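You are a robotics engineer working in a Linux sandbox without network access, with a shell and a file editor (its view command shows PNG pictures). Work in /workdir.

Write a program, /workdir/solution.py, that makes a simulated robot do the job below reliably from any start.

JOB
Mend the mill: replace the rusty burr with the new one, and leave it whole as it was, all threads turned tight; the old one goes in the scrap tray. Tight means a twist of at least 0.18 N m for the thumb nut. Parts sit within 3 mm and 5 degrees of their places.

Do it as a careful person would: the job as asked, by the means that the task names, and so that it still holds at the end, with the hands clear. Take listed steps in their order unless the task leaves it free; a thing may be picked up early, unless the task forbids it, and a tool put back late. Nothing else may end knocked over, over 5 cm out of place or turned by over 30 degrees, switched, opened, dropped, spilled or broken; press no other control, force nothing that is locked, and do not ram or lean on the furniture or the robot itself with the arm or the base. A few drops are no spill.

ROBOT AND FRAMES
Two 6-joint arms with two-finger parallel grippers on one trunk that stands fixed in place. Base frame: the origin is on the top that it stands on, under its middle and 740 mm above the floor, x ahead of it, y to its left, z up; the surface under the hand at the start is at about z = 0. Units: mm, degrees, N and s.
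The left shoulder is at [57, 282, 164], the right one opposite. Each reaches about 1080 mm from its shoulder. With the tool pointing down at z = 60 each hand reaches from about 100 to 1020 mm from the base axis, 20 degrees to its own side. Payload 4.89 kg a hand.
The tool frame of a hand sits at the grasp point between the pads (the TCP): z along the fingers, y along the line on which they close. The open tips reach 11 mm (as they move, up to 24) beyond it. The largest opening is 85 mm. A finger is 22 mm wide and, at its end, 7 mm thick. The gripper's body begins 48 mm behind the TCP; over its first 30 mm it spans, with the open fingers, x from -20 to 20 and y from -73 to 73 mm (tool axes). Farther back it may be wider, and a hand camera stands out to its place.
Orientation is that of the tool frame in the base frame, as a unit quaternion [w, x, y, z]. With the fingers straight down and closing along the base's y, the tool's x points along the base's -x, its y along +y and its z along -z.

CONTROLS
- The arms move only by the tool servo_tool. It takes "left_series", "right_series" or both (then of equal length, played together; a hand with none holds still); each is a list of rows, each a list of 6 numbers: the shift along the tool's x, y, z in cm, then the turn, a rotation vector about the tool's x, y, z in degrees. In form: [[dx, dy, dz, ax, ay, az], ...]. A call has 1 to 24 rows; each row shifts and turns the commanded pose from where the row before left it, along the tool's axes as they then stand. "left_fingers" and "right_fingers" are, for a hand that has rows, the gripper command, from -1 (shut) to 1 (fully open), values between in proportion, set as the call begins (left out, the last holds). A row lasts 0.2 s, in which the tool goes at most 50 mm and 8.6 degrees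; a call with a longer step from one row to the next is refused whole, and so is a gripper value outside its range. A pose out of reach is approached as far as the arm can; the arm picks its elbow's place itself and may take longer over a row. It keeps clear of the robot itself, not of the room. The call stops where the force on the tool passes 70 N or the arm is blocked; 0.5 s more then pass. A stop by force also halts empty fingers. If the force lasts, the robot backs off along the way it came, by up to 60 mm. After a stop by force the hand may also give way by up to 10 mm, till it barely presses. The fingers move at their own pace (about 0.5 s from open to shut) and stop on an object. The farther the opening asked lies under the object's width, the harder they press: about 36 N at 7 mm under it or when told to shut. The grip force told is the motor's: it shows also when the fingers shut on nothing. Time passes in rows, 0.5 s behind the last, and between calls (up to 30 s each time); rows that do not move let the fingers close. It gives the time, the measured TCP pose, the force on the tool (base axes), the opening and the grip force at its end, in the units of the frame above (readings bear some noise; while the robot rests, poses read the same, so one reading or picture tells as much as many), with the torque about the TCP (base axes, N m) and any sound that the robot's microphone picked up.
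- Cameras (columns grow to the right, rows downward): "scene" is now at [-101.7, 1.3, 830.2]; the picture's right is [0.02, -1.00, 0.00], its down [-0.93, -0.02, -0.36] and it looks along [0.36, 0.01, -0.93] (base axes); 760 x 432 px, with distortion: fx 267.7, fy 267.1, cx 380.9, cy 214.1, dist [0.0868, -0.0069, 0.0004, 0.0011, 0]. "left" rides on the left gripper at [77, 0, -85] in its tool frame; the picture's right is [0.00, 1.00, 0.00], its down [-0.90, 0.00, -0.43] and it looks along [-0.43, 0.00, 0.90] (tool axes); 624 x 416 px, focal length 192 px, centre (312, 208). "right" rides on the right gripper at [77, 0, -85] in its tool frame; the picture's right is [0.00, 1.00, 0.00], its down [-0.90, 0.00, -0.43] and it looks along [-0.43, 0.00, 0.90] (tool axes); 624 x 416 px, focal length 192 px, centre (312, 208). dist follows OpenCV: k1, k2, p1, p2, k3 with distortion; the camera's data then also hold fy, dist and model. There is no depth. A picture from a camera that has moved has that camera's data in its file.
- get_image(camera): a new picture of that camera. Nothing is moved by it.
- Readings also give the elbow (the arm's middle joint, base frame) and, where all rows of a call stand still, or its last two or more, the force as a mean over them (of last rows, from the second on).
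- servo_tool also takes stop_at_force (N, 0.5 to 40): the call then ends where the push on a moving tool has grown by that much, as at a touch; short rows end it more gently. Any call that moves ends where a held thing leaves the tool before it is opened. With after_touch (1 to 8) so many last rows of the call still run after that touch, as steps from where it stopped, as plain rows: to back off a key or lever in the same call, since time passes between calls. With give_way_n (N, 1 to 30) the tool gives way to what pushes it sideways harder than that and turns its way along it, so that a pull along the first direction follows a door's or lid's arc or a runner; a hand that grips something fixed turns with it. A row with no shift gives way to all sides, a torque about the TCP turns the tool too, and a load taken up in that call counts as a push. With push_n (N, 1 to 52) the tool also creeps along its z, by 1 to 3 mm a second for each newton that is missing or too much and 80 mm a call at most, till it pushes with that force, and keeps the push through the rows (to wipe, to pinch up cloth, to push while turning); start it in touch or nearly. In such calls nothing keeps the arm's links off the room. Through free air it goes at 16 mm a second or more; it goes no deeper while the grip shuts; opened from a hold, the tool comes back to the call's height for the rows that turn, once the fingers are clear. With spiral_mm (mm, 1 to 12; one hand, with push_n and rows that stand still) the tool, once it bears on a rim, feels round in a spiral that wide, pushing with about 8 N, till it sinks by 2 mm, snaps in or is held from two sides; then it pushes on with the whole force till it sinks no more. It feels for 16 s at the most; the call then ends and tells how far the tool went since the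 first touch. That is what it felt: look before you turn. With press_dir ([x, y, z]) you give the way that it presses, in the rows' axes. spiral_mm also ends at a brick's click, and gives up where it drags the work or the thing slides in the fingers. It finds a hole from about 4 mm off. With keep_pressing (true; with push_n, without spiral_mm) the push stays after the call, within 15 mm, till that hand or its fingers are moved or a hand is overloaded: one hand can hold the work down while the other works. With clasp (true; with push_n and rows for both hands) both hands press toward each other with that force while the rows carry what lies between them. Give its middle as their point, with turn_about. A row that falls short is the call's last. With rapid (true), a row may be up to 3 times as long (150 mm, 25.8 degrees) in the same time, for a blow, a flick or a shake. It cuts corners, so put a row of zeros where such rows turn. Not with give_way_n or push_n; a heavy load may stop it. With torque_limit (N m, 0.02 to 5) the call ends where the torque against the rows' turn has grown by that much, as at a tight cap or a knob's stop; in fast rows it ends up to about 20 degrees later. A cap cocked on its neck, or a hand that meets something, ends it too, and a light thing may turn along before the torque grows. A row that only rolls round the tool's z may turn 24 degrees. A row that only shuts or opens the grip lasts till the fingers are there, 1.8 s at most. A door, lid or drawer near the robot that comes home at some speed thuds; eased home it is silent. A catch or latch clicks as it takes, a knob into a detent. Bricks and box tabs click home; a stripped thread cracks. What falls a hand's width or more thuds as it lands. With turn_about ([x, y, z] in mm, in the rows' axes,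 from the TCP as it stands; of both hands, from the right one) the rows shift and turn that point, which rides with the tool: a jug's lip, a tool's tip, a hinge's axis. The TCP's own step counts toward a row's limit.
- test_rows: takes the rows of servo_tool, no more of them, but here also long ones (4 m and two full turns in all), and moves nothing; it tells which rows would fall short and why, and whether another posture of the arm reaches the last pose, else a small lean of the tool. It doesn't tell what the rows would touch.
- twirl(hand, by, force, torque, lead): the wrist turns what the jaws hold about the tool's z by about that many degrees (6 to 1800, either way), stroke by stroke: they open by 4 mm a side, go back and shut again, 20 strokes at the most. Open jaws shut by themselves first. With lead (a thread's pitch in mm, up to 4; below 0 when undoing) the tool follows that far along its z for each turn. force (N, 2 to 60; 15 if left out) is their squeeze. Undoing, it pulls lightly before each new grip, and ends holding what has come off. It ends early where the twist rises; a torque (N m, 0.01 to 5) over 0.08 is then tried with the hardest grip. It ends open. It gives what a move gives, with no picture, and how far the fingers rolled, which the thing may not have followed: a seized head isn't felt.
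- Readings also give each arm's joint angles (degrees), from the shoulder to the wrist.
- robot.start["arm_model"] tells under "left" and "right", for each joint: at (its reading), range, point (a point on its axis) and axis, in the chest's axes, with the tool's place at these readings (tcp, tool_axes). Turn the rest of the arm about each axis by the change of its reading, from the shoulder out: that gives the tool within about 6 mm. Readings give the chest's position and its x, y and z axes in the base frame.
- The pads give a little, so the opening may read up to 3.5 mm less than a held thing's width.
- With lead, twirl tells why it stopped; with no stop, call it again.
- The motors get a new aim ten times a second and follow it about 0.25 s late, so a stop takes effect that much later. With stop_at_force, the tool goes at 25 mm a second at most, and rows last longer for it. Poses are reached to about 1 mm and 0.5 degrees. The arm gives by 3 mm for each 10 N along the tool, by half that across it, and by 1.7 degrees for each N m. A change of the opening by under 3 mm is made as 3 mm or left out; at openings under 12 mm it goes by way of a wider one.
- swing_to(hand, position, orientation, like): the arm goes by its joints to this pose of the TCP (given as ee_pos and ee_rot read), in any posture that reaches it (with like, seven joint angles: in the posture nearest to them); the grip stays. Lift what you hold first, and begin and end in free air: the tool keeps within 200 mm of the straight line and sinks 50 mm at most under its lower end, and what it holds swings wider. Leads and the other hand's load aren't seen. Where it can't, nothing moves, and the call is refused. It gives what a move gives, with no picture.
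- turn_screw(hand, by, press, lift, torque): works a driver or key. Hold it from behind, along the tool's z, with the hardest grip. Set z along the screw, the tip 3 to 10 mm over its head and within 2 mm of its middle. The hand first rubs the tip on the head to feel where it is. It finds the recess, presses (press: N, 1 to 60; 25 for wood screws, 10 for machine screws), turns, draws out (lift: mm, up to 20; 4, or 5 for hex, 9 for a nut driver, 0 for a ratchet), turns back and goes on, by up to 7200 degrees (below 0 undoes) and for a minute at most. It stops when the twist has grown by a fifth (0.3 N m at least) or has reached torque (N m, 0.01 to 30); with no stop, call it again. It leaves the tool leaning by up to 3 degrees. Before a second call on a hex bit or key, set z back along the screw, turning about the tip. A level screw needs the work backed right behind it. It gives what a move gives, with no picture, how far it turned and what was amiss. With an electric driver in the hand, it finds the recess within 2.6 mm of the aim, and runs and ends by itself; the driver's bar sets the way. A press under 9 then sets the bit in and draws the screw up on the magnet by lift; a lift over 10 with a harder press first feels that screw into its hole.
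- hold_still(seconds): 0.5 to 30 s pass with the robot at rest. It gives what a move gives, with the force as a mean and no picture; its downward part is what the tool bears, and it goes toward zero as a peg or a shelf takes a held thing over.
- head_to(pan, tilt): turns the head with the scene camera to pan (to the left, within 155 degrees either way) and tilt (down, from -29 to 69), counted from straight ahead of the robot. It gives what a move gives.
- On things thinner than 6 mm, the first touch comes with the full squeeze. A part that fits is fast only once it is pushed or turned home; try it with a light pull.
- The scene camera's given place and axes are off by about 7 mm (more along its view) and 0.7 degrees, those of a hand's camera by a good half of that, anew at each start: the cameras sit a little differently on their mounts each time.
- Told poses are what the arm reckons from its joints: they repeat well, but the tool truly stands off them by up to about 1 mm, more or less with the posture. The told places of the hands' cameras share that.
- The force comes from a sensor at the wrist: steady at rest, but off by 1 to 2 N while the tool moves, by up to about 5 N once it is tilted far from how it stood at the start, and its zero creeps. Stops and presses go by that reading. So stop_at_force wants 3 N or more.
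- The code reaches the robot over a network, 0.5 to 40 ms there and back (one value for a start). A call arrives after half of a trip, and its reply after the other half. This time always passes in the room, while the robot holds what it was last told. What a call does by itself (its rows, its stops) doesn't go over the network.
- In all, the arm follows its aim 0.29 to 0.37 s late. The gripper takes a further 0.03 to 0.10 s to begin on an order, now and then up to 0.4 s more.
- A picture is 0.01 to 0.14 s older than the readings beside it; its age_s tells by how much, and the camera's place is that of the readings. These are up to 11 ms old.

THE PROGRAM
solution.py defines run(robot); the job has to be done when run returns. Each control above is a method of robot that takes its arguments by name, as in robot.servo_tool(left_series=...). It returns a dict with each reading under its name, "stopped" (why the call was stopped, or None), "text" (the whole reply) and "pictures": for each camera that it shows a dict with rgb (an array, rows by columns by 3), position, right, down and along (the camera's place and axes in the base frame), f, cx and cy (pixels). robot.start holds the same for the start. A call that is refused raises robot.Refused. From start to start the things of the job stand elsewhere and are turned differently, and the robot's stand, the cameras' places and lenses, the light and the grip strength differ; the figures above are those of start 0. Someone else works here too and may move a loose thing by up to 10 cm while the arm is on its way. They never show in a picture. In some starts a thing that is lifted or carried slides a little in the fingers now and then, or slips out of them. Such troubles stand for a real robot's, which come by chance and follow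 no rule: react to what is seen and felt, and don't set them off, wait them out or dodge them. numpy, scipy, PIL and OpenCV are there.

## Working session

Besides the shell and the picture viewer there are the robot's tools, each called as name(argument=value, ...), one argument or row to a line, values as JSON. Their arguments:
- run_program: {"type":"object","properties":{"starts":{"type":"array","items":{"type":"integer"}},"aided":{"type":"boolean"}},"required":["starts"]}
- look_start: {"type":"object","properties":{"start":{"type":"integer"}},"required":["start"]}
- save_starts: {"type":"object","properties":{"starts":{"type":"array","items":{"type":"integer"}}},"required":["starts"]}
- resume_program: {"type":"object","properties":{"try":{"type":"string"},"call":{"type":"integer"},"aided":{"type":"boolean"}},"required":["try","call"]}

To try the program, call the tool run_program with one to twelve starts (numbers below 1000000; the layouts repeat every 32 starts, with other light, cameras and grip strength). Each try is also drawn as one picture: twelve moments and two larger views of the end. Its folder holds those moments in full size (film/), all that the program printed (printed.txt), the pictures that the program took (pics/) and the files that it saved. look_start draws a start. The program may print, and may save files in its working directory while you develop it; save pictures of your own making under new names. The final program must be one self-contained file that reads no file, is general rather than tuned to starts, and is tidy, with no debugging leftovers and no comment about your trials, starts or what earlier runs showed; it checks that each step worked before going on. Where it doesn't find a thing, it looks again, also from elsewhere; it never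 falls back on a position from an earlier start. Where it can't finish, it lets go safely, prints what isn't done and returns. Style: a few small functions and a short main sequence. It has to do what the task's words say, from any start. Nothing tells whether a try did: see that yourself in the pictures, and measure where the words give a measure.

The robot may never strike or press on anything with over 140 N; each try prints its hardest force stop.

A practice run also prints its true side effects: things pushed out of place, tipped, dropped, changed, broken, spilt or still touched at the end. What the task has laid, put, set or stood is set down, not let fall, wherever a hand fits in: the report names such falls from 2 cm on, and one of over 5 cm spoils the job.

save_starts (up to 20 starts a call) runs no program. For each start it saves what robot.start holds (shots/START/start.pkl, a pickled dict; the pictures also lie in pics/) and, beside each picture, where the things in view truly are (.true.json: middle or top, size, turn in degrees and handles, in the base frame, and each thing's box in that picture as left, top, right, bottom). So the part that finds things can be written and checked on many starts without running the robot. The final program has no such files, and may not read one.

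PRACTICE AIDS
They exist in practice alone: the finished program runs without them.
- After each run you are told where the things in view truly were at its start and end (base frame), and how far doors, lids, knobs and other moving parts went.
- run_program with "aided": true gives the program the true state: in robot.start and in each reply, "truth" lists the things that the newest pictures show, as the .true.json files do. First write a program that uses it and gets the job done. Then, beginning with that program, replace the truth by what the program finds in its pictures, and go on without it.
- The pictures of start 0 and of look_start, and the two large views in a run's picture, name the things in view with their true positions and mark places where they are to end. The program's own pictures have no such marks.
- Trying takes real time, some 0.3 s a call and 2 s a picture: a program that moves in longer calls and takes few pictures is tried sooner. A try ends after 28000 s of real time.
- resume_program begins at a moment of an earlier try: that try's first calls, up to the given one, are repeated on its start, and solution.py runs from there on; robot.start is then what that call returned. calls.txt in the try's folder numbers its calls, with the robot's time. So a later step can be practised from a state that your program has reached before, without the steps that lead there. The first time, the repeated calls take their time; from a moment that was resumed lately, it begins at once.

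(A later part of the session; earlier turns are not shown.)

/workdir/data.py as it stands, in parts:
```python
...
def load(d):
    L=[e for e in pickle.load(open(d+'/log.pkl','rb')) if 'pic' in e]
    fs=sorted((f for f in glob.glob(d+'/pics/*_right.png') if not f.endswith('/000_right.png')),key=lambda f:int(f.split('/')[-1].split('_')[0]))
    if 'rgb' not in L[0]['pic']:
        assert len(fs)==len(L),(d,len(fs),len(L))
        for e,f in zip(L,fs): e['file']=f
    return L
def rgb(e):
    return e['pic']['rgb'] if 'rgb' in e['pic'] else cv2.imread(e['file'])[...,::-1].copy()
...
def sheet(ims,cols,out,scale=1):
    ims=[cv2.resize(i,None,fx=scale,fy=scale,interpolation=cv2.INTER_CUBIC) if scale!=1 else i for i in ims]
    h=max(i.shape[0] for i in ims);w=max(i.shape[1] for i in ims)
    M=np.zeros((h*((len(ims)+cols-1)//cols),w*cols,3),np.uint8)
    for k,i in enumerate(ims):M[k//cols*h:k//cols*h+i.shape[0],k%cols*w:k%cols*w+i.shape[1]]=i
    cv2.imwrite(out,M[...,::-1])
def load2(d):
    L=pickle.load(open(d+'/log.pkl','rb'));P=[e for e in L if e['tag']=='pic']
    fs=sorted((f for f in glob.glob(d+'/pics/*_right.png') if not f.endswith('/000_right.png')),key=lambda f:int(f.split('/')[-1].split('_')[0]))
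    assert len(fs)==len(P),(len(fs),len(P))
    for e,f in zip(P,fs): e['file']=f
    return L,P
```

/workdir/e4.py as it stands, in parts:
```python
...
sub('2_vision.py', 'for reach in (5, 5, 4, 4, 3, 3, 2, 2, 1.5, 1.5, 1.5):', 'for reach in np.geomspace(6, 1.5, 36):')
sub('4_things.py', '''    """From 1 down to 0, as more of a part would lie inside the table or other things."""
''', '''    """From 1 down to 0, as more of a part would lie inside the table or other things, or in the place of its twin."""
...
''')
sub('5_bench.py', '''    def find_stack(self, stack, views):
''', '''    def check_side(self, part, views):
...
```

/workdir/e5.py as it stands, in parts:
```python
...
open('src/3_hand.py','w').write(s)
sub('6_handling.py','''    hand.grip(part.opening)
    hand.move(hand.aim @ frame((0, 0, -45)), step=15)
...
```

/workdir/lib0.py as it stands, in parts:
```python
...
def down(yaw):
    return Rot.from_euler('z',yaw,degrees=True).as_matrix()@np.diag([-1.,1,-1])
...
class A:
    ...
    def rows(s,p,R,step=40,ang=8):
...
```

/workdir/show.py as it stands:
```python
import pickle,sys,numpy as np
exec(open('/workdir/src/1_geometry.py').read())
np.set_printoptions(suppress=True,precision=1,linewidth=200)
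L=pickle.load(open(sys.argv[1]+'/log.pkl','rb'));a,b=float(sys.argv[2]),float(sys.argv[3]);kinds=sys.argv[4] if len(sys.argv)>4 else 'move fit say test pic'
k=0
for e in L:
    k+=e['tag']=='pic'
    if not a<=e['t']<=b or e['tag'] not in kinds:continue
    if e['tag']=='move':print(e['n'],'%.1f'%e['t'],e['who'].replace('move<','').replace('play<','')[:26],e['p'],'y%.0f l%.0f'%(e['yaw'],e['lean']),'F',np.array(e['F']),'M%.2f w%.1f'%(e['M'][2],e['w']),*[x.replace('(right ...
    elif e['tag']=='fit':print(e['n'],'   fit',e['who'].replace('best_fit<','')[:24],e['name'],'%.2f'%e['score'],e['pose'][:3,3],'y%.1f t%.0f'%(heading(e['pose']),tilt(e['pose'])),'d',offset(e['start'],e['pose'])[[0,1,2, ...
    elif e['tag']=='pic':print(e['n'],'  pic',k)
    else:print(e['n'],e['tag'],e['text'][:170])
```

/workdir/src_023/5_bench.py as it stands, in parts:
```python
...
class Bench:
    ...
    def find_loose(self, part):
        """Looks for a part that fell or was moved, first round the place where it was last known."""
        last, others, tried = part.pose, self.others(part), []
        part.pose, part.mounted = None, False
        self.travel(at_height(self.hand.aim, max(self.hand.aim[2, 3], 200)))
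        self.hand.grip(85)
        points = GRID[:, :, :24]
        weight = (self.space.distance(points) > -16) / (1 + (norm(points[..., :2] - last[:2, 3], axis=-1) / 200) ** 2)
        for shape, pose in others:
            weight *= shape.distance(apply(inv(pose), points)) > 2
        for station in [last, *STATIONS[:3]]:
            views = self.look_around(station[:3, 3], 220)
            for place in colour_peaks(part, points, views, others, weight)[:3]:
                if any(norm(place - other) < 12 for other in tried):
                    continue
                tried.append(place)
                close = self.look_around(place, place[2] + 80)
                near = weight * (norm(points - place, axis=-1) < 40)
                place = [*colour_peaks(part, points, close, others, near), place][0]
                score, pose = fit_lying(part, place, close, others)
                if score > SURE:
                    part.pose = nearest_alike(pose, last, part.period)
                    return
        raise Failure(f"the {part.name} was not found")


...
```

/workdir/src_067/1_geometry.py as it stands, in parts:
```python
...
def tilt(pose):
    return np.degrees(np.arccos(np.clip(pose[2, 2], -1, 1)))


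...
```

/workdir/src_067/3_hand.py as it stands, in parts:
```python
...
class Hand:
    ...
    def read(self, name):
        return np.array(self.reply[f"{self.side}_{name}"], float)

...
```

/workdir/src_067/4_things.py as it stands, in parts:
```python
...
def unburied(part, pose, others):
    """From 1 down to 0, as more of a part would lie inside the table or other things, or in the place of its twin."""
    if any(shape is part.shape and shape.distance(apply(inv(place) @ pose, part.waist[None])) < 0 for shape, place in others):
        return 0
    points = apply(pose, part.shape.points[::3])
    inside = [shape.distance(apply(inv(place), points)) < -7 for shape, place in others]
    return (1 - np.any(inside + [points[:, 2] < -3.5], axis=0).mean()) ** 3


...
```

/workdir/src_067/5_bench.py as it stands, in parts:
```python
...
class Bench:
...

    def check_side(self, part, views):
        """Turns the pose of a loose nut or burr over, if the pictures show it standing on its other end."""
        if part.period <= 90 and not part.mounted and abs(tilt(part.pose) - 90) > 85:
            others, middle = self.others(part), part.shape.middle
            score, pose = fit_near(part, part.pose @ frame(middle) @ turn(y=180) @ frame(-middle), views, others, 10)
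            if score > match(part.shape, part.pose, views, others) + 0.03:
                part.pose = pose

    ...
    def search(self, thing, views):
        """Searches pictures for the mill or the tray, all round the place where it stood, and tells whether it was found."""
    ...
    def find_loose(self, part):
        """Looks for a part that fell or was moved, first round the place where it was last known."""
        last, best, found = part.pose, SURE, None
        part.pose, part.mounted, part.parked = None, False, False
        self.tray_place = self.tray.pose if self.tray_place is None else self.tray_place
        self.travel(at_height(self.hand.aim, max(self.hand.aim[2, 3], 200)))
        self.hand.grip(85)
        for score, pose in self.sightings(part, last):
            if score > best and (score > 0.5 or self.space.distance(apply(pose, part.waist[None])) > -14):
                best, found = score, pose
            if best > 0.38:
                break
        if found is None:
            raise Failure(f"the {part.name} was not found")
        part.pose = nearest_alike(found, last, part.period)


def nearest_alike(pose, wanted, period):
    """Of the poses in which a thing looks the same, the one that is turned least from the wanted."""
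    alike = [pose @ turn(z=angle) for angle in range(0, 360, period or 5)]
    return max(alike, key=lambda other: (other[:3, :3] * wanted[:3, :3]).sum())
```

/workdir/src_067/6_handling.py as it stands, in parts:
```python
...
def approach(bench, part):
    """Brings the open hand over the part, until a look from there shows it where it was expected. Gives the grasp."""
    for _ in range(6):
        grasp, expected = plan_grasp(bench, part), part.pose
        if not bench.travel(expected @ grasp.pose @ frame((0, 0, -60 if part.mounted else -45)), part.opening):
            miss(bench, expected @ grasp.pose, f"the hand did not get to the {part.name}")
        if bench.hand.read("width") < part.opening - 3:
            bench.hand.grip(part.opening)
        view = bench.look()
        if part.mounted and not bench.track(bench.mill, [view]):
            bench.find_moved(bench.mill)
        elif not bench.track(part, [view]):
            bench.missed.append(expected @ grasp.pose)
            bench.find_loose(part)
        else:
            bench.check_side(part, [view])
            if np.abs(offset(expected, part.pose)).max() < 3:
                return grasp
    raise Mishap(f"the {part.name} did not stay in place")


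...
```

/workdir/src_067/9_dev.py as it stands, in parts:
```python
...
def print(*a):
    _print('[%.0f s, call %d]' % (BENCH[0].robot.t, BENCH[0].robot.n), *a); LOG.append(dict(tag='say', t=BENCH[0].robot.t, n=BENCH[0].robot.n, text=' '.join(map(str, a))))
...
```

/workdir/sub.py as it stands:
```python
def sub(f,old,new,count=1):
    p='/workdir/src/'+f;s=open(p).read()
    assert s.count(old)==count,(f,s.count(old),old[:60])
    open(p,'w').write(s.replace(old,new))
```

```bash
cd /workdir && python3 show.py runs/067_start309 830 1003 "fit say" | grep -v look_arou | cut -c1-150 | head -24; python3 show.py runs/067_start309 885 917 "move" | cut -c1-150 ; python3 - <<'EOF'
import pickle
L=pickle.load(open('/workdir/runs/067_start309/log.pkl','rb'))
for e in L:
    if e['tag']=='pic' and 510<e['n']<595 and 'look_ar' not in e['who']: print(e['n'],e['p'].round(),[(t['centre'],t['tilt'],t['yaw']) for t in e['truth'] if t['name']=='red hopper'])
EOF
```

```text
493 say Trying again: the hopper slipped out of the fingers.
501    fit sightings<find_loose<bri hopper 0.04 [115.  199.2 251.4] y-44.7 t0 d [ 0.   0.2  0.  -0.2]
508    fit fit_lying<sightings<find hopper 0.43 [206.1 220.5  42. ] y141.4 t180 d [-0.2  0.1 42.  -0. ]
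513    fit fit_near<track<approach hopper 0.47 [205.8 221.   42. ] y141.3 t180 d [-0.3  0.5 -0.  -0.1]
542    fit fit_near<track<set_down hopper 0.18 [ 263.  -178.9   42. ] y-119.9 t180 d [ 8.  16.1  0.  -6.5]
542 say Trying again: the hopper did not stay where it was put.
555    fit sightings<find_loose<bri hopper 0.16 [ 255.6 -195.1   43. ] y-113.6 t175 d [ 0.6 -0.1  1.  -0.2]
564    fit fit_lying<sightings<find hopper 0.56 [ 252.1 -194.    42. ] y226.1 t180 d [ 0.1 -0.1 42.   0. ]
568    fit fit_near<track<approach hopper 0.48 [ 252.1 -194.2   42. ] y225.8 t180 d [-0.1 -0.2 -0.  -0.4]
592    fit fit_near<track<set_down hopper 0.18 [ 236.5 -204.    42. ] y201.9 t180 d [11.5  6.   0.  -9. ]
592 say Trying again: the hopper did not stay where it was put.
510 891.8 move [200.6 224.6 116.8] y-18 l0 F [-0.7 -0.3  0. ] M-0.02 w78.3
511 894.0 move [206.3 220.4 117.1] y-75 l0 F [-0.7 -0.1  0.1] M0.00 w78.3
512 895.4 move [206.4 219.9  66.2] y-75 l0 F [-0.4 -0.4  0.3] M0.02 w78.3
514 896.8 move [206.3 221.   58.7] y-75 l0 F [-0.2 -0.2  0.6] M0.01 w78.3
515 899.2 move [205.9 221.8  20.2] y-75 l0 F [ 0.  -0.7  0.6] M0.00 w78.3
516 901.1 grip [205.9 221.6  21.1] y-75 l0 F [ 0.1 -1.2  2.8] M0.01 w60.8
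517 902.7 move [205.7 221.   34.9] y-75 l0 F [-0.1 -0.4 -2.3] M0.00 w60.8
535 906.5 move [205.9 220.9 158.4] y-75 l0 F [-0.1 -0.5 -2.3] M-0.02 w60.8
536 910.0 move [ 252.7 -195.6  156.7] y30 l0 F [ 0.1  0.2 -1.8] M-0.02 w60.8
537 911.8 move [ 253.1 -195.4   36.7] y30 l0 F [-0.1 -0.5 -1.2] M0.02 w60.8
538 913.6 move [ 253.3 -195.    22.1] y30 l0 F [ 0.  -0.2 -1.9] M0.00 w60.8 stopped in row 6 : the force on the tool changed by as much as was asked
539 914.8 grip [ 253.4 -195.    22.2] y30 l0 F [ 0.7 -0.4 -0.1] M-0.02 w78.3
540 916.4 move [ 252.9 -195.1   67.3] y30 l0 F [ 0.  -0.4 -0.2] M-0.02 w78.3
513 [206. 220.  66.] [([206.0, 220.0, 21.0], 180, -38.0)]
542 [ 253. -195.   67.] [([253.0, -195.0, 21.0], 180, 46.0)]
568 [ 252. -194.   66.] [([253.0, -195.0, 21.0], 180, 46.0)]
592 [ 225. -210.   66.] []
```

```bash
cd /workdir && python3 - <<'EOF'
import pickle
L=pickle.load(open('/workdir/runs/067_start308/log.pkl','rb'))
last=None
for e in L:
    if e['tag']=='pic' and e['n']>590:
        s=([(t['centre'],t['tilt']) for t in e['truth'] if t['name']=='thumb nut'],[(t['centre'][:2],t['yaw']) for t in e['truth'] if t['name']=='mill body'])
        if s!=last and len(s[0])==2 and s[1]: print(e['n'],'%.0f'%e['t'],e['who'][5:25],*s);last=s
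EOF
python3 show.py runs/067_start308 992 1480 "fit say" | grep -v -e look_arou -e ' mill ' | cut -c1-140 | tail -16
```

```text
597 999 look_around<sighting [([722.0, -342.0, 13.0], 90), ([147.0, 20.0, 114.0], 0)] [([138.0, 85.0], -82.0)]
755 1370 hover<insert [([722.0, -342.0, 13.0], 90), ([130.0, 150.0, 133.0], 6)] [([140.0, 77.0], -78.0)]
758 1373 hover<insert [([722.0, -342.0, 13.0], 90), ([125.0, 140.0, 135.0], 6)] [([140.0, 77.0], -78.0)]
837 1488 look_around<sighting [([722.0, -342.0, 13.0], 90), ([126.0, 142.0, 117.0], 0)] [([140.0, 77.0], -78.0)]
881 1588 hover<insert [([722.0, -342.0, 13.0], 90), ([124.0, 142.0, 132.0], 0)] [([140.0, 77.0], -78.0)]
929 1683 check_seated<fit_par [([722.0, -342.0, 13.0], 90), ([125.0, 142.0, 114.0], 0)] [([140.0, 77.0], -77.0)]
593 say Trying again: the thumb nut slipped out of the fingers.
601    fit sightings<find_loose<bri thumb nut 0.04 [ 250.5 -240.5  182.8] y209.6 t3 d [ 0.6 -0.5 -0.1 -0. ]
609    fit fit_lying<sightings<find thumb nut 0.12 [88.2 48.  25.5] y183.3 t90 d [-0. -0.  0.  0.]
621    fit fit_lying<sightings<find thumb nut 0.12 [ 309.  -459.2    8.8] y201.8 t29 d [-0.  -0.  -0.  -0.2]
631    fit fit_lying<sightings<find thumb nut 0.17 [ 256.3 -435.8   11.8] y21.6 t59 d [ 0.  -0.   0.  -0.2]
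638    fit sightings<find_loose<bri thumb nut 0.00 [ 249.9 -240.   182.9] y209.6 t0 d [0. 0. 0. 0.]
645    fit fit_lying<sightings<find thumb nut 0.11 [114.6  -4.2   2.3] y-0.2 t16 d [-0.3 -0.2 -0.  -0.1]
654    fit fit_lying<sightings<find thumb nut 0.07 [184.7 521.8  11.6] y148.6 t86 d [ 0.1 -0.3 -0.  -0.4]
663    fit fit_lying<sightings<find thumb nut 0.27 [145.9  70.4 142.3] y90.7 t123 d [-0.1  0.1 -0.   0.7]
671    fit sightings<find_loose<bri thumb nut 0.05 [ 250.  -241.1  182.6] y209.6 t2 d [ 0.  -1.1 -0.3  0. ]
680    fit fit_lying<sightings<find thumb nut 0.43 [144.6  21.3 112.6] y-4.2 t12 d [-0.1 -0.1 -0.   0.9]
685    fit fit_near<track<approach thumb nut 0.54 [146.6  17.4 112.6] y210.5 t12 d [ 2.  -4.  -0.  -0.2]
691    fit fit_near<track<approach thumb nut 0.51 [146.9  17.3 112.6] y210.4 t12 d [ 0.4 -0.1 -0.  -0.1]
755    fit measure_hold<hover<inser thumb nut 0.30 [130.4 151.3 121.8] y-84.0 t1 d [-0.1 -0.   0.3  0.2]
758    fit measure_hold<hover<inser thumb nut 0.35 [124.9 142.  124. ] y-78.1 t1 d [-0.1 -0.   2.4 -0.1]
826 say Trying again: the thumb nut does not get tight.
```

```bash
cd /workdir && cat > g2.py <<'EOF'
import glob,re,pickle,os,collections,numpy as np
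nat=collections.Counter();runs=0;rows=[]
for r in sorted(glob.glob('runs/0*_start*')):
    if r<'runs/027' or not os.path.exists(r+'/printed.txt'): continue
    T=open(r+'/printed.txt').read().split('\n')
    if not any('mended' in l or 'Stopped' in l for l in T): continue
    runs+=1
    for i,l in enumerate(T):
        m=re.search(r'the (.*) slipped',l)
        if m and not(i and 'DROP' in T[i-1]): nat[m.group(1)]+=1
    if os.path.exists(r+'/log.pkl'):
        L=pickle.load(open(r+'/log.pkl','rb'))
        for i,e in enumerate(L):
            if e['tag']=='say' and 'nut slipped' in e['text']:
                forced=any(x['tag']=='say' and 'DROP' in x['text'] for x in L[i-3:i])
                mv=[x for x in L[:i] if x['tag']=='move'][-1]
                pics=[x for x in L[i:] if x['tag']=='pic' and x.get('truth')][:12]
                if not pics: continue
                known=[p[:3,3] for n,p in pics[0]['things'] if n=='thumb nut' and p is not None]
                c=[t['centre'] for p in pics[:6] for t in p['truth'] if t['name']=='thumb nut' and all(np.linalg.norm(np.array(t['centre'])-k)>25 for k in known)]
                rows.append((forced,round(mv['p'][2]),c[-1] if c else None,round(np.linalg.norm(np.array(c[-1][:2])-mv['p'][:2])) if c else 9999,r[5:]))
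print(runs,nat)
for f in (False,True):
    R=[x for x in rows if x[0]==f];print('forced' if f else 'natural',len(R),sorted((x[3],x[1]) for x in R))
print([(x[2],x[4]) for x in rows if x[3]>250])
EOF
python3 g2.py
```

```text
157 Counter({'thumb nut': 30, 'crank': 11, 'rusty burr': 11, 'hopper': 10, 'new burr': 5})
natural 21 [(0, 187), (1, 157), (1, 161), (2, 54), (2, 54), (2, 157), (3, 158), (17, 106), (20, 56), (43, 218), (52, 113), (55, 162), (67, 158), (69, 162), (71, 181), (103, 207), (109, 158), (109, 182), (137, 201), (144, 76), (381, 162)]
forced 58 [(4, 162), (6, 101), (6, 170), (11, 157), (12, 157), (14, 161), (14, 181), (19, 162), (22, 162), (26, 161), (27, 172), (28, 211), (30, 157), (33, 158), (40, 161), (42, 162), (45, 211), (47, 156), (48, 202), (53, 157), (53, 158), (57, 186), (59, 218), (60, 161), (62, 161), (63, 187), (72, 192), (80, 171), (85, 202), (86, 212), (90, 157), (90, 171), (98, 203), (103, 161), (105, 157), (109, 162), (111, 157), (114, 161), (115, 161), (115, 187), (120, 162), (127, 157), (139, 157), (147, 158), (152, 158), (159, 186), (165, 212), (175, 162), (175, 171), (214, 161), (214, 211), (225, 157), (294, 162), (483, 212), (1309, 162), (1448, 211), (9999, 158), (9999, 161)]
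[([313.0, -169.0, 12.0], '027_start26'), (None, '028_start10'), ([374.0, -254.0, 10.0], '063_start301'), ([-201.0, 1232.0, -728.0], '063_start303'), (None, '067_start302'), ([-1135.0, -711.0, -727.0], '067_start307'), ([722.0, -342.0, 13.0], '067_start308')]
```

```bash
cd /workdir && cat > e6.py <<'EOF'
from sub import sub
sub('4_things.py','part.waist[None])) < 0 for shape, place in others','part.waist[None])) < 9 for shape, place in others')
sub('5_bench.py','''    def check_side(self, part, views):
        """Turns the pose of a loose nut or burr over, if the pictures show it standing on its other end."""
        if part.period <= 90 and not part.mounted and abs(tilt(part.pose) - 90) > 85:
''','''    def check_upright(self, part, views):
        """Turns the pose of a loose nut or burr over, if it was taken to be upright and the pictures show it upside down."""
        if part.period <= 90 and not part.mounted and tilt(part.pose) < 5:
''')
sub('6_handling.py','bench.check_side(','bench.check_upright(')
sub('5_bench.py','part.pose, part.mounted, part.parked = None, False, False','part.pose, part.mounted = None, False')
sub('5_bench.py','''        part.pose = nearest_alike(found, last, part.period)
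''','''        part.pose = nearest_alike(found, last, part.period)
        part.parked = part.parked and norm((found - last)[:3] @ (*part.waist, 1)) < 15
''')
EOF
python3 e6.py && ./build.sh x7.py
```

```text
1598 solution.py
```

run_program(
  starts=[309,302,312,313,314,315],
  aided=true,
)

```text
start 309: the program ran to its end; ended at 1480 s after 858 calls; force stops 0; side effects: mill crank was dropped, not set down; mill nut1 was dropped, not set down; mill hopper was dropped, not set down; picture: runs/068_start309/film.png
truly, at the start (base frame, mm): mill body middle [140.0, 88.0, 58.0], turned -77.0 degrees; new burr middle [197.0, -124.0, 31.0], turned -109.0 degrees; cone shaft middle [140.0, 88.0, 113.0], turned -77.0 degrees; red hopper middle [140.0, 88.0, 121.0], turned -77.0 degrees; mill crank middle [148.0, 50.0, 164.0], turned -77.0 degrees; thumb nut middle [125.0, 152.0, 114.0], turned -77.0 degrees; thumb nut middle [155.0, 24.0, 114.0], turned -77.0 degrees; rusty burr middle [140.0, 88.0, 89.0], turned -77.0 degrees; scrap tray top [216.0, 309.0, 4.0], turned -90.0 degrees; leaflet middle [387.0, -12.0, 133.0], turned -91.0 degrees; scrap tray middle [216.0, 309.0, 14.0], turned -90.0 degrees
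truly, at the end (base frame, mm): mill body middle [139.0, 88.0, 58.0], turned -77.0 degrees; new burr middle [139.0, 88.0, 89.0], turned 12.0 degrees; cone shaft middle [139.0, 88.0, 113.0], turned -77.0 degrees; red hopper middle [139.0, 88.0, 121.0], turned 103.0 degrees; mill crank middle [148.0, 50.0, 163.0], turned -77.0 degrees; thumb nut middle [125.0, 152.0, 114.0], turned 68.0 degrees; thumb nut middle [154.0, 23.0, 114.0], turned -19.0 degrees; rusty burr middle [213.0, 314.0, 15.0], turned 4.0 degrees; scrap tray top [228.0, 319.0, 4.0], turned -85.0 degrees; leaflet middle [387.0, -12.0, 133.0], turned -91.0 degrees; maple block middle [196.0, -122.0, 10.0], turned -109.0 degrees; scrap tray middle [228.0, 319.0, 14.0], turned -85.0 degrees
[58 s, call 33] DROP crank [122.  10. 205.]
[60 s, call 34] Trying again: the crank slipped out of the fingers.
[383 s, call 214] DROP thumb nut [140. 160. 162.]
[384 s, call 215] Trying again: the thumb nut slipped out of the fingers.
[599 s, call 369] DROP hopper [116. 200. 291.]
[600 s, call 370] Trying again: the hopper slipped out of the fingers.
[724 s, call 435] Trying again: the hopper did not stay where it was put.
[818 s, call 486] Trying again: the hand did not get to the place for the hopper.
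[913 s, call 544] Trying again: the hopper did not stay where it was put.
[1032 s, call 609] DROP thumb nut [168. -11. 163.]
[1034 s, call 610] Trying again: the thumb nut slipped out of the fingers.
[1244 s, call 729] DROP thumb nut [144. 125. 202.]
[1246 s, call 730] Trying again: the thumb nut slipped out of the fingers.
[1478 s, call 857] The mill is mended.

start 302: the program ran to its end; ended at 1255 s after 746 calls; force stops 0; side effects: none; picture: runs/068_start302/film.png
truly, at the start (base frame, mm): mill body middle [258.0, 77.0, 58.0], turned -84.0 degrees; new burr middle [237.0, -152.0, 31.0], turned -117.0 degrees; cone shaft middle [258.0, 77.0, 113.0], turned -84.0 degrees; red hopper middle [258.0, 77.0, 121.0], turned -84.0 degrees; mill crank middle [262.0, 38.0, 164.0], turned -84.0 degrees; thumb nut middle [250.0, 143.0, 114.0], turned -84.0 degrees; thumb nut middle [265.0, 12.0, 114.0], turned -84.0 degrees; rusty burr middle [258.0, 77.0, 89.0], turned -84.0 degrees; scrap tray top [227.0, 271.0, 4.0], turned -78.0 degrees; leaflet middle [479.0, 30.0, 133.0], turned -89.0 degrees; scrap tray middle [227.0, 271.0, 14.0], turned -78.0 degrees
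truly, at the end (base frame, mm): mill body middle [257.0, 77.0, 58.0], turned -84.0 degrees; new burr middle [257.0, 77.0, 89.0], turned -174.0 degrees; cone shaft middle [257.0, 76.0, 113.0], turned -83.0 degrees; red hopper middle [257.0, 76.0, 121.0], turned -84.0 degrees; mill crank middle [262.0, 38.0, 163.0], turned -83.0 degrees; thumb nut middle [250.0, 143.0, 114.0], turned -100.0 degrees; thumb nut middle [264.0, 11.0, 114.0], turned 164.0 degrees; rusty burr middle [224.0, 276.0, 15.0], turned 15.0 degrees; scrap tray top [226.0, 275.0, 4.0], turned -76.0 degrees; leaflet middle [482.0, 30.0, 133.0], turned -89.0 degrees; scrap tray middle [226.0, 275.0, 14.0], turned -76.0 degrees; maple block middle [237.0, -152.0, 10.0], turned -117.0 degrees
[269 s, call 139] DROP thumb nut [282. 244. 162.]
[270 s, call 140] Trying again: the thumb nut slipped out of the fingers.
[343 s, call 179] Trying again: the thumb nut slipped out of the fingers.
[645 s, call 388] DROP thumb nut [296. -49. 162.]
[647 s, call 389] Trying again: the thumb nut slipped out of the fingers.
[905 s, call 536] DROP thumb nut [254. 106. 212.]
[906 s, call 537] Trying again: the thumb nut slipped out of the fingers.
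[1252 s, call 745] The mill is mended.

start 312: the program ran to its end; ended at 1543 s after 1027 calls; force stops 0; side effects: mill nut1 was dropped, not set down; mill hopper was dropped, not set down; picture: runs/068_start312/film.png
truly, at the start (base frame, mm): mill body middle [169.0, 30.0, 58.0], turned -94.0 degrees; new burr middle [266.0, -175.0, 31.0], turned -56.0 degrees; cone shaft middle [169.0, 30.0, 113.0], turned -94.0 degrees; red hopper middle [169.0, 30.0, 121.0], turned -94.0 degrees; mill crank middle [166.0, -9.0, 164.0], turned -94.0 degrees; thumb nut middle [173.0, 96.0, 114.0], turned -94.0 degrees; thumb nut middle [164.0, -36.0, 114.0], turned -94.0 degrees; rusty burr middle [169.0, 30.0, 89.0], turned -94.0 degrees; scrap tray top [266.0, 222.0, 4.0], turned -93.0 degrees; leaflet middle [493.0, 44.0, 133.0], turned -84.0 degrees; scrap tray middle [266.0, 222.0, 14.0], turned -93.0 degrees; maple block middle [266.0, -175.0, 10.0], turned -56.0 degrees
truly, at the end (base frame, mm): mill body middle [168.0, 29.0, 58.0], turned -94.0 degrees; new burr middle [168.0, 29.0, 89.0], turned -94.0 degrees; cone shaft middle [168.0, 29.0, 113.0], turned -87.0 degrees; red hopper middle [168.0, 29.0, 121.0], turned -94.0 degrees; mill crank middle [107.0, 195.0, 18.0], turned -150.0 degrees; thumb nut middle [163.0, -37.0, 114.0], turned 16.0 degrees; thumb nut middle [25.0, -54.0, 13.0], turned 164.0 degrees; rusty burr middle [257.0, 225.0, 15.0], turned -5.0 degrees; scrap tray top [265.0, 223.0, 4.0], turned -93.0 degrees; maple block middle [266.0, -176.0, 10.0], turned -56.0 degrees; scrap tray middle [265.0, 223.0, 14.0], turned -93.0 degrees; leaflet middle [493.0, 44.0, 133.0], turned -84.0 degrees
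[161 s, call 86] DROP thumb nut [ 137. -114.  162.]
[163 s, call 87] Trying again: the thumb nut slipped out of the fingers.
[404 s, call 232] DROP thumb nut [248.  81. 182.]
[405 s, call 233] Trying again: the thumb nut slipped out of the fingers.
[627 s, call 362] DROP hopper [241.  15. 221.]
[628 s, call 363] Trying again: the hopper slipped out of the fingers.
[764 s, call 440] DROP thumb nut [215. -96. 162.]
[766 s, call 441] Trying again: the thumb nut slipped out of the fingers.
[1057 s, call 610] Trying again: the fingers met something on their way to the thumb nut.
[1118 s, call 654] Trying again: the fingers met something on their way to the thumb nut.
[1179 s, call 701] Trying again: the fingers met something on their way to the thumb nut.
[1241 s, call 749] Trying again: the fingers met something on their way to the thumb nut.
[1303 s, call 797] Trying again: the fingers met something on their way to the thumb nut.
[1366 s, call 852] Trying again: the fingers met something on their way to the thumb nut.
[1427 s, call 909] Trying again: the fingers met something on their way to the thumb nut.
[1489 s, call 970] Trying again: the fingers met something on their way to the thumb nut.
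[1526 s, call 1023] Stopped: the thumb nut lies where the hand cannot grip it. Not done: tightening a thumb nut, squaring the shaft, fitting the crank, leaving the tray in its place.

start 313: the program ran to its end; ended at 286 s after 207 calls; force stops 0; side effects: none; picture: runs/068_start313/film.png
truly, at the start (base frame, mm): mill body middle [214.0, 100.0, 58.0], turned -107.0 degrees; new burr middle [286.0, -83.0, 31.0], turned -107.0 degrees; cone shaft middle [214.0, 100.0, 113.0], turned -107.0 degrees; red hopper middle [214.0, 100.0, 121.0], turned -107.0 degrees; mill crank middle [203.0, 63.0, 164.0], turned -107.0 degrees; thumb nut middle [234.0, 163.0, 114.0], turned -107.0 degrees; thumb nut middle [195.0, 37.0, 114.0], turned -107.0 degrees; rusty burr middle [214.0, 100.0, 89.0], turned -107.0 degrees; scrap tray top [231.0, 362.0, 4.0], turned -54.0 degrees; scrap tray middle [231.0, 362.0, 14.0], turned -54.0 degrees; leaflet middle [486.0, 85.0, 133.0], turned -87.0 degrees; maple block middle [286.0, -83.0, 10.0], turned -107.0 degrees
truly, at the end (base frame, mm): mill body middle [214.0, 100.0, 58.0], turned -107.0 degrees; new burr middle [286.0, -83.0, 31.0], turned -107.0 degrees; cone shaft middle [214.0, 100.0, 113.0], turned -107.0 degrees; red hopper middle [214.0, 100.0, 121.0], turned -107.0 degrees; mill crank middle [165.0, -89.0, 18.0], turned -90.0 degrees; thumb nut middle [234.0, 163.0, 114.0], turned -107.0 degrees; thumb nut middle [72.0, 33.0, 13.0], turned -12.0 degrees; rusty burr middle [214.0, 100.0, 89.0], turned -107.0 degrees; scrap tray top [231.0, 362.0, 4.0], turned -54.0 degrees; maple block middle [286.0, -83.0, 10.0], turned -107.0 degrees; leaflet middle [486.0, 85.0, 133.0],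 turned -87.0 degrees
[161 s, call 85] DROP thumb nut [105. -60. 162.]
[162 s, call 86] Trying again: the thumb nut slipped out of the fingers.
[226 s, call 155] Trying again: the thumb nut slipped out of the fingers.
[264 s, call 203] Stopped: the thumb nut lies where the hand cannot grip it. Not done: taking off a thumb nut, taking off a thumb nut, taking off the hopper, putting the rusty burr in the scrap tray, fitting the new burr, fitting the hopper, tightening a thumb nut, tightening a thumb nut, squaring the shaft, fitting the crank, leaving the tray in its place.

start 314: the program ran to its end; ended at 1138 s after 632 calls; force stops 0; side effects: mill hopper was dropped, not set down; mill nut1 was dropped, not set down; mill nut0 was dropped, not set down; picture: runs/068_start314/film.png
truly, at the start (base frame, mm): mill body middle [213.0, 59.0, 58.0], turned -88.0 degrees; new burr middle [212.0, -164.0, 31.0], turned -111.0 degrees; cone shaft middle [213.0, 58.0, 113.0], turned -88.0 degrees; red hopper middle [213.0, 59.0, 121.0], turned -88.0 degrees; mill crank middle [214.0, 20.0, 164.0], turned -88.0 degrees; thumb nut middle [211.0, 125.0, 114.0], turned -88.0 degrees; thumb nut middle [215.0, -7.0, 114.0], turned -88.0 degrees; rusty burr middle [213.0, 59.0, 89.0], turned -88.0 degrees; scrap tray top [222.0, 303.0, 4.0], turned -76.0 degrees; leaflet middle [460.0, 94.0, 133.0], turned -84.0 degrees; scrap tray middle [222.0, 303.0, 14.0], turned -76.0 degrees
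truly, at the end (base frame, mm): mill body middle [212.0, 59.0, 58.0], turned -88.0 degrees; new burr middle [212.0, 59.0, 89.0], turned -178.0 degrees; cone shaft middle [212.0, 58.0, 113.0], turned -88.0 degrees; red hopper middle [212.0, 59.0, 121.0], turned -88.0 degrees; mill crank middle [214.0, 19.0, 163.0], turned -88.0 degrees; thumb nut middle [210.0, 125.0, 114.0], turned -120.0 degrees; thumb nut middle [214.0, -7.0, 114.0], turned 47.0 degrees; rusty burr middle [202.0, 332.0, 15.0], turned 10.0 degrees; scrap tray top [211.0, 333.0, 4.0], turned -80.0 degrees; leaflet middle [460.0, 94.0, 133.0], turned -84.0 degrees; maple block middle [212.0, -164.0, 10.0], turned -111.0 degrees; scrap tray middle [211.0, 333.0, 14.0], turned -80.0 degrees
[64 s, call 33] Trying again: the crank slipped out of the fingers.
[350 s, call 175] DROP thumb nut [219. 134. 182.]
[352 s, call 176] Trying again: the thumb nut slipped out of the fingers.
[496 s, call 269] DROP new burr [ 223. -168.  185.]
[498 s, call 270] Trying again: the new burr slipped out of the fingers.
[608 s, call 333] DROP hopper [148. -21. 220.]
[610 s, call 334] Trying again: the hopper slipped out of the fingers.
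[719 s, call 389] DROP thumb nut [239. -27. 162.]
[721 s, call 390] Trying again: the thumb nut slipped out of the fingers.
[1135 s, call 631] The mill is mended.

start 315: the program ran to its end; ended at 1079 s after 650 calls; force stops 0; side effects: mill nut0 was dropped, not set down; mill burr was dropped, not set down; mill nut1 was dropped, not set down; picture: runs/068_start315/film.png
truly, at the start (base frame, mm): mill body middle [149.0, 51.0, 58.0], turned -93.0 degrees; new burr middle [270.0, -161.0, 31.0], turned -76.0 degrees; cone shaft middle [149.0, 51.0, 113.0], turned -93.0 degrees; red hopper middle [149.0, 51.0, 121.0], turned -93.0 degrees; mill crank middle [147.0, 12.0, 164.0], turned -93.0 degrees; thumb nut middle [152.0, 117.0, 114.0], turned -93.0 degrees; thumb nut middle [145.0, -15.0, 114.0], turned -93.0 degrees; rusty burr middle [149.0, 51.0, 89.0], turned -93.0 degrees; scrap tray top [248.0, 234.0, 4.0], turned -2.0 degrees; leaflet middle [480.0, 97.0, 133.0], turned -104.0 degrees; scrap tray middle [248.0, 234.0, 14.0], turned -2.0 degrees; maple block middle [270.0, -161.0, 10.0], turned -76.0 degrees
truly, at the end (base frame, mm): mill body middle [149.0, 51.0, 58.0], turned -93.0 degrees; new burr middle [149.0, 50.0, 89.0], turned -93.0 degrees; cone shaft middle [149.0, 50.0, 113.0], turned -94.0 degrees; red hopper middle [150.0, 51.0, 121.0], turned -94.0 degrees; mill crank middle [147.0, 12.0, 164.0], turned -94.0 degrees; thumb nut middle [153.0, 116.0, 114.0], turned -113.0 degrees; thumb nut middle [146.0, -15.0, 114.0], turned 174.0 degrees; rusty burr middle [249.0, 244.0, 15.0], turned -92.0 degrees; scrap tray top [249.0, 235.0, 4.0], turned -2.0 degrees; scrap tray middle [249.0, 235.0,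 14.0], turned -2.0 degrees; maple block middle [271.0, -160.0, 10.0], turned -76.0 degrees; leaflet middle [480.0, 97.0, 133.0], turned -104.0 degrees
[268 s, call 138] DROP thumb nut [143. 178. 162.]
[269 s, call 139] Trying again: the thumb nut slipped out of the fingers.
[482 s, call 299] DROP new burr [ 274. -172.  225.]
[484 s, call 300] Trying again: the new burr slipped out of the fingers.
[622 s, call 383] DROP thumb nut [173. -27. 162.]
[624 s, call 384] Trying again: the thumb nut slipped out of the fingers.
[1076 s, call 649] The mill is mended.
```

```bash
cd /workdir && python3 show.py runs/068_start313 200 270 "move fit say test" | grep -v look_arou | cut -c1-165 | awk '/ test /{c++; if(c>4) next} {print} END{print c" refused"}' | tail -32; python3 show.py runs/068_start312 1040 1058 "move fit say" | cut -c1-150 | tail -5;  python3 show.py runs/068_start312 1100 1430 "move" | grep 'take' | grep -v ' 6[0-9]\.[0-9]\] ' | cut -c1-150 | tail -8; python3 - <<'EOF'
from vt import *
ims=[]
for run,n in (('runs/068_start312',609),('runs/068_start313',202)):
    L,P=load2(run)
    for e in [p for p in P if p['n']<=n][-2:]: ims.append((255*(rgb(e)/255)**0.7).astype(np.uint8))
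sheet(ims,2,'g3.png')
EOF
```

```text
151    fit fit_near<track<approach thumb nut 0.55 [69.4 40.   7.6] y-19.1 t61 d [-0.  -0.1 -0.   0.9]
152 220.8 move [99.8 23.8 66.3] y-14 l20 F [0.3 1.4 0.7] M0.08 w41.6
153 223.2 move [87.4 27.6 30.7] y-14 l20 F [-0.6  1.   0.8] M0.05 w41.6
154 224.5 grip [88.4 28.2 34.9] y-14 l20 F [ 1.5  0.2 12.3] M0.07 w15.2
155 226.2 move [86.9 27.1 45.6] y-14 l20 F [-0.2  1.  -0.5] M0.03 w13.6
155 say Trying again: the thumb nut slipped out of the fingers.
156 227.4 grip [86.9 27.1 45.6] y-14 l20 F [ 0.   1.2 -0.1] M0.04 w21.6
157 229.1 move [102.   23.3  87.6] y-14 l20 F [-1.1  1.2 -0.7] M0.03 w21.6
159 230.6 move [101.6  23.2 199.5] y-14 l20 F [-0.5  1.3 -0.1] M0.04 w21.6
160 232.1 move [101.8  23.6 199.6] y-14 l0 F [ 0.1  0.3 -0.6] M-0.02 w21.6
161 233.5 move [101.6  23.9 200.1] y-14 l20 F [-0.4  1.3  0.3] M0.04 w21.6
162 235.0 grip [101.6  23.9 200. ] y-14 l20 F [-0.2  1.2  0.4] M0.04 w85.1
163 236.1 move [101.6  23.8 219.9] y-14 l20 F [-0.5  1.8 -0.5] M0.06 w85.1
164 237.5 move [102.   23.9 220. ] y-14 l0 F [0.3 0.6 0.2] M0.00 w85.1
165 239.4 move [124.9  40.4 219.8] y-50 l0 F [ 0.2  0.6 -0.1] M0.00 w85.1
167 243.5 move [125.3  39.1 220.1] y65 l0 F [0.2 0.5 0.2] M-0.02 w85.1
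169 247.6 move [125.1  38.8 219.9] y180 l0 F [ 0.   0.4 -0.2] M-0.01 w85.1
170    fit sightings<find_loose<bri thumb nut 0.30 [67.2 38.2 12.8] y-18.3 t60 d [-1.  -1.2 -5.3 -0.4]
171 251.2 move [125.3  29.7 219.7] y180 l0 F [0.1 0.7 0. ] M-0.01 w85.1
172 253.1 move [125.9  29.2 104.4] y180 l0 F [0.2 0.2 0.2] M0.00 w85.1
174 254.6 move [125.9  29.  134.7] y180 l0 F [0.  0.5 0. ] M-0.02 w85.1
175 258.2 move [124.1  30.1 134.3] y65 l0 F [0.3 0.1 0.4] M0.00 w85.1
176 259.3 move [124.5  30.2 114.8] y65 l0 F [0.  0.8 0.2] M-0.01 w85.1
178 260.8 move [124.4  30.3 133.8] y65 l0 F [ 0.8  0.2 -0.4] M-0.01 w85.1
179 264.5 move [124.4  30.4 134.2] y-50 l0 F [ 0.1  0.2 -0.1] M-0.01 w85.1
180    fit fit_lying<sightings<find thumb nut 0.51 [75.  41.8 12. ] y-100.2 t89 d [ 0.  -0.1  0.  -0.2]
181 test right hand would fall short: row 13, 14, 15 (row 13: the arm would meet the robot's body; short by 20.0 mm and 0.0 degrees; another posture of the arm reach
182 test right hand would fall short: row 12, 13, 14 (row 12: the arm would meet the robot's body; short by 3.0 mm and 0.0 degrees; another posture of the arm reache
183 test right hand would fall short: row 11, 12, 13 (row 11: the arm would meet the robot's body; short by 3.0 mm and 0.0 degrees; another posture of the arm reache
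184 test right hand would fall short: row 9, 10, 11, 12 (row 9: the arm would meet the robot's body; short by 13.0 mm and 0.0 degrees; another posture of the arm rea
203 say Stopped: the thumb nut lies where the hand cannot grip it. Not done: taking off a thumb nut, taking off a thumb nut, taking off the hopper, putting the rusty
23 refused
608    fit fit_near<track<approach thumb nut 0.54 [ 27.2 -45.4  11.8] y86.0 t88 d [-0.9  0.7  0.  -0.1]
609 1055.2 move [ 31.1 -71.   68.4] y120 l20 F [-0.2 -0.5  0.2] M-0.02 w41.6
610 1056.8 move [ 27.8 -65.4  50.5] y120 l20 F [-0.3 -0.3  0.2] M-0.02 w41.6 right hand out of reach, approached as far as the arm can: row 5 (row 5: 
610 say Trying again: the fingers met something on their way to the thumb nut.
611 1058.0 grip [ 27.6 -64.6  50.4] y120 l20 F [-0.4 -0.8  0.2] M-0.04 w49.6
```

View /workdir/g3.png

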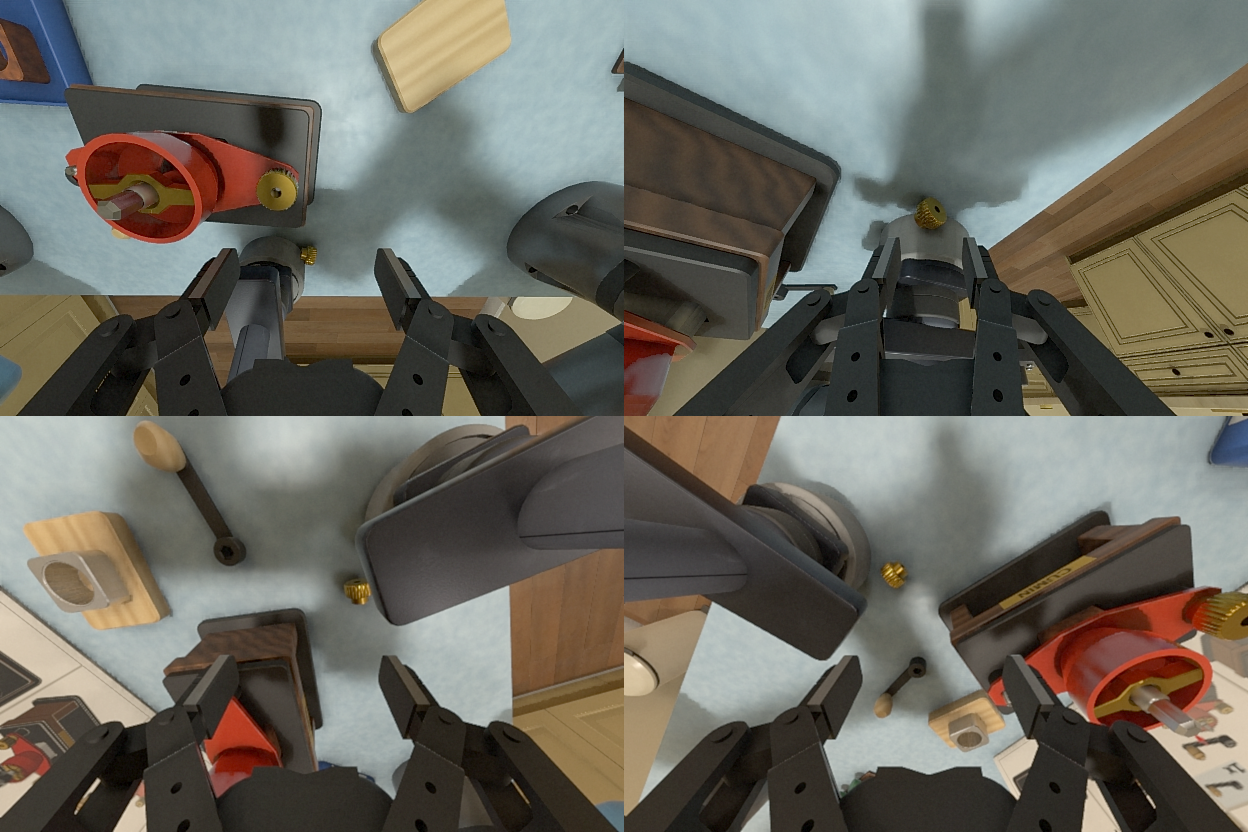

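```bash
cd /workdir; ls; cat build.sh; wc -l src/*.py
```

```text
a1.py
bb.py
build.sh
bundle.pkl
bundle.py
cal.pkl
ck.py
cv.py
data.py
dg.py
dims.py
dump.py
e1.py
e2.py
e3.py
e4.py
e5.py
e6.py
eng.py
f1.png
f1.py
f2.pkl
f2.py
f3.png
f3.py
f4.pkl
f4.py
f5.py
f5.txt
f6.py
final_036.py
final_041.py
final_059.py
final_067.py
fl.py
fl_a.txt
fl_b.txt
g1.py
g2.py
g3.png
gb.py
hp.py
hp.txt
hp2.py
hp3.py
inhand.py
lb.py
lb0.txt
lb1.txt
lib0.py
m225.png
mc.py
mont.py
mv.py
nf.py
nf2.py
ns.py
o1.txt
o2.txt
pics
pk.py
runs
sh1.py
sh2.py
sh3.py
shaft_cases.pkl
shots
show.py
sim.py
sim0.txt
sim1.txt
sim_base.txt
sl.py
sl2.py
solution.py
sp.py
src
src_023
src_025
src_028
src_029
src_031
src_035
src_036
src_040
src_059
src_063
src_067
st.py
start0
sub.py
sy.py
t1.py
t2.py
t3.py
t4.py
t5.py
t6.py
t7.py
t8.py
t9.py
tail.py
tr.py
tv.py
tv2.py
u1.py
u2.py
u3.py
u4.py
u5.py
u5a.txt
u7.py
v1.py
vt.py
x1.py
x2.py
x3.py
x4.py
x5.py
x6.py
x7.py
y0.py
y1.py
y2.py
y3.py
y4.py
y5.py
#!/bin/bash
cd /workdir
if [ "$1" = final ]; then cat src/[1-8]_*.py > solution.py; else cat src/[1-8]_*.py src/9_dev.py $1 > solution.py; fi
python3 -c "import ast;ast.parse(open('solution.py').read())" && wc -l solution.py
  222 src/1_geometry.py
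  189 src/2_vision.py
  155 src/3_hand.py
  156 src/4_things.py
  198 src/5_bench.py
  240 src/6_handling.py
  375 src/7_job.py
   45 src/9_dev.py
 1580 total
```

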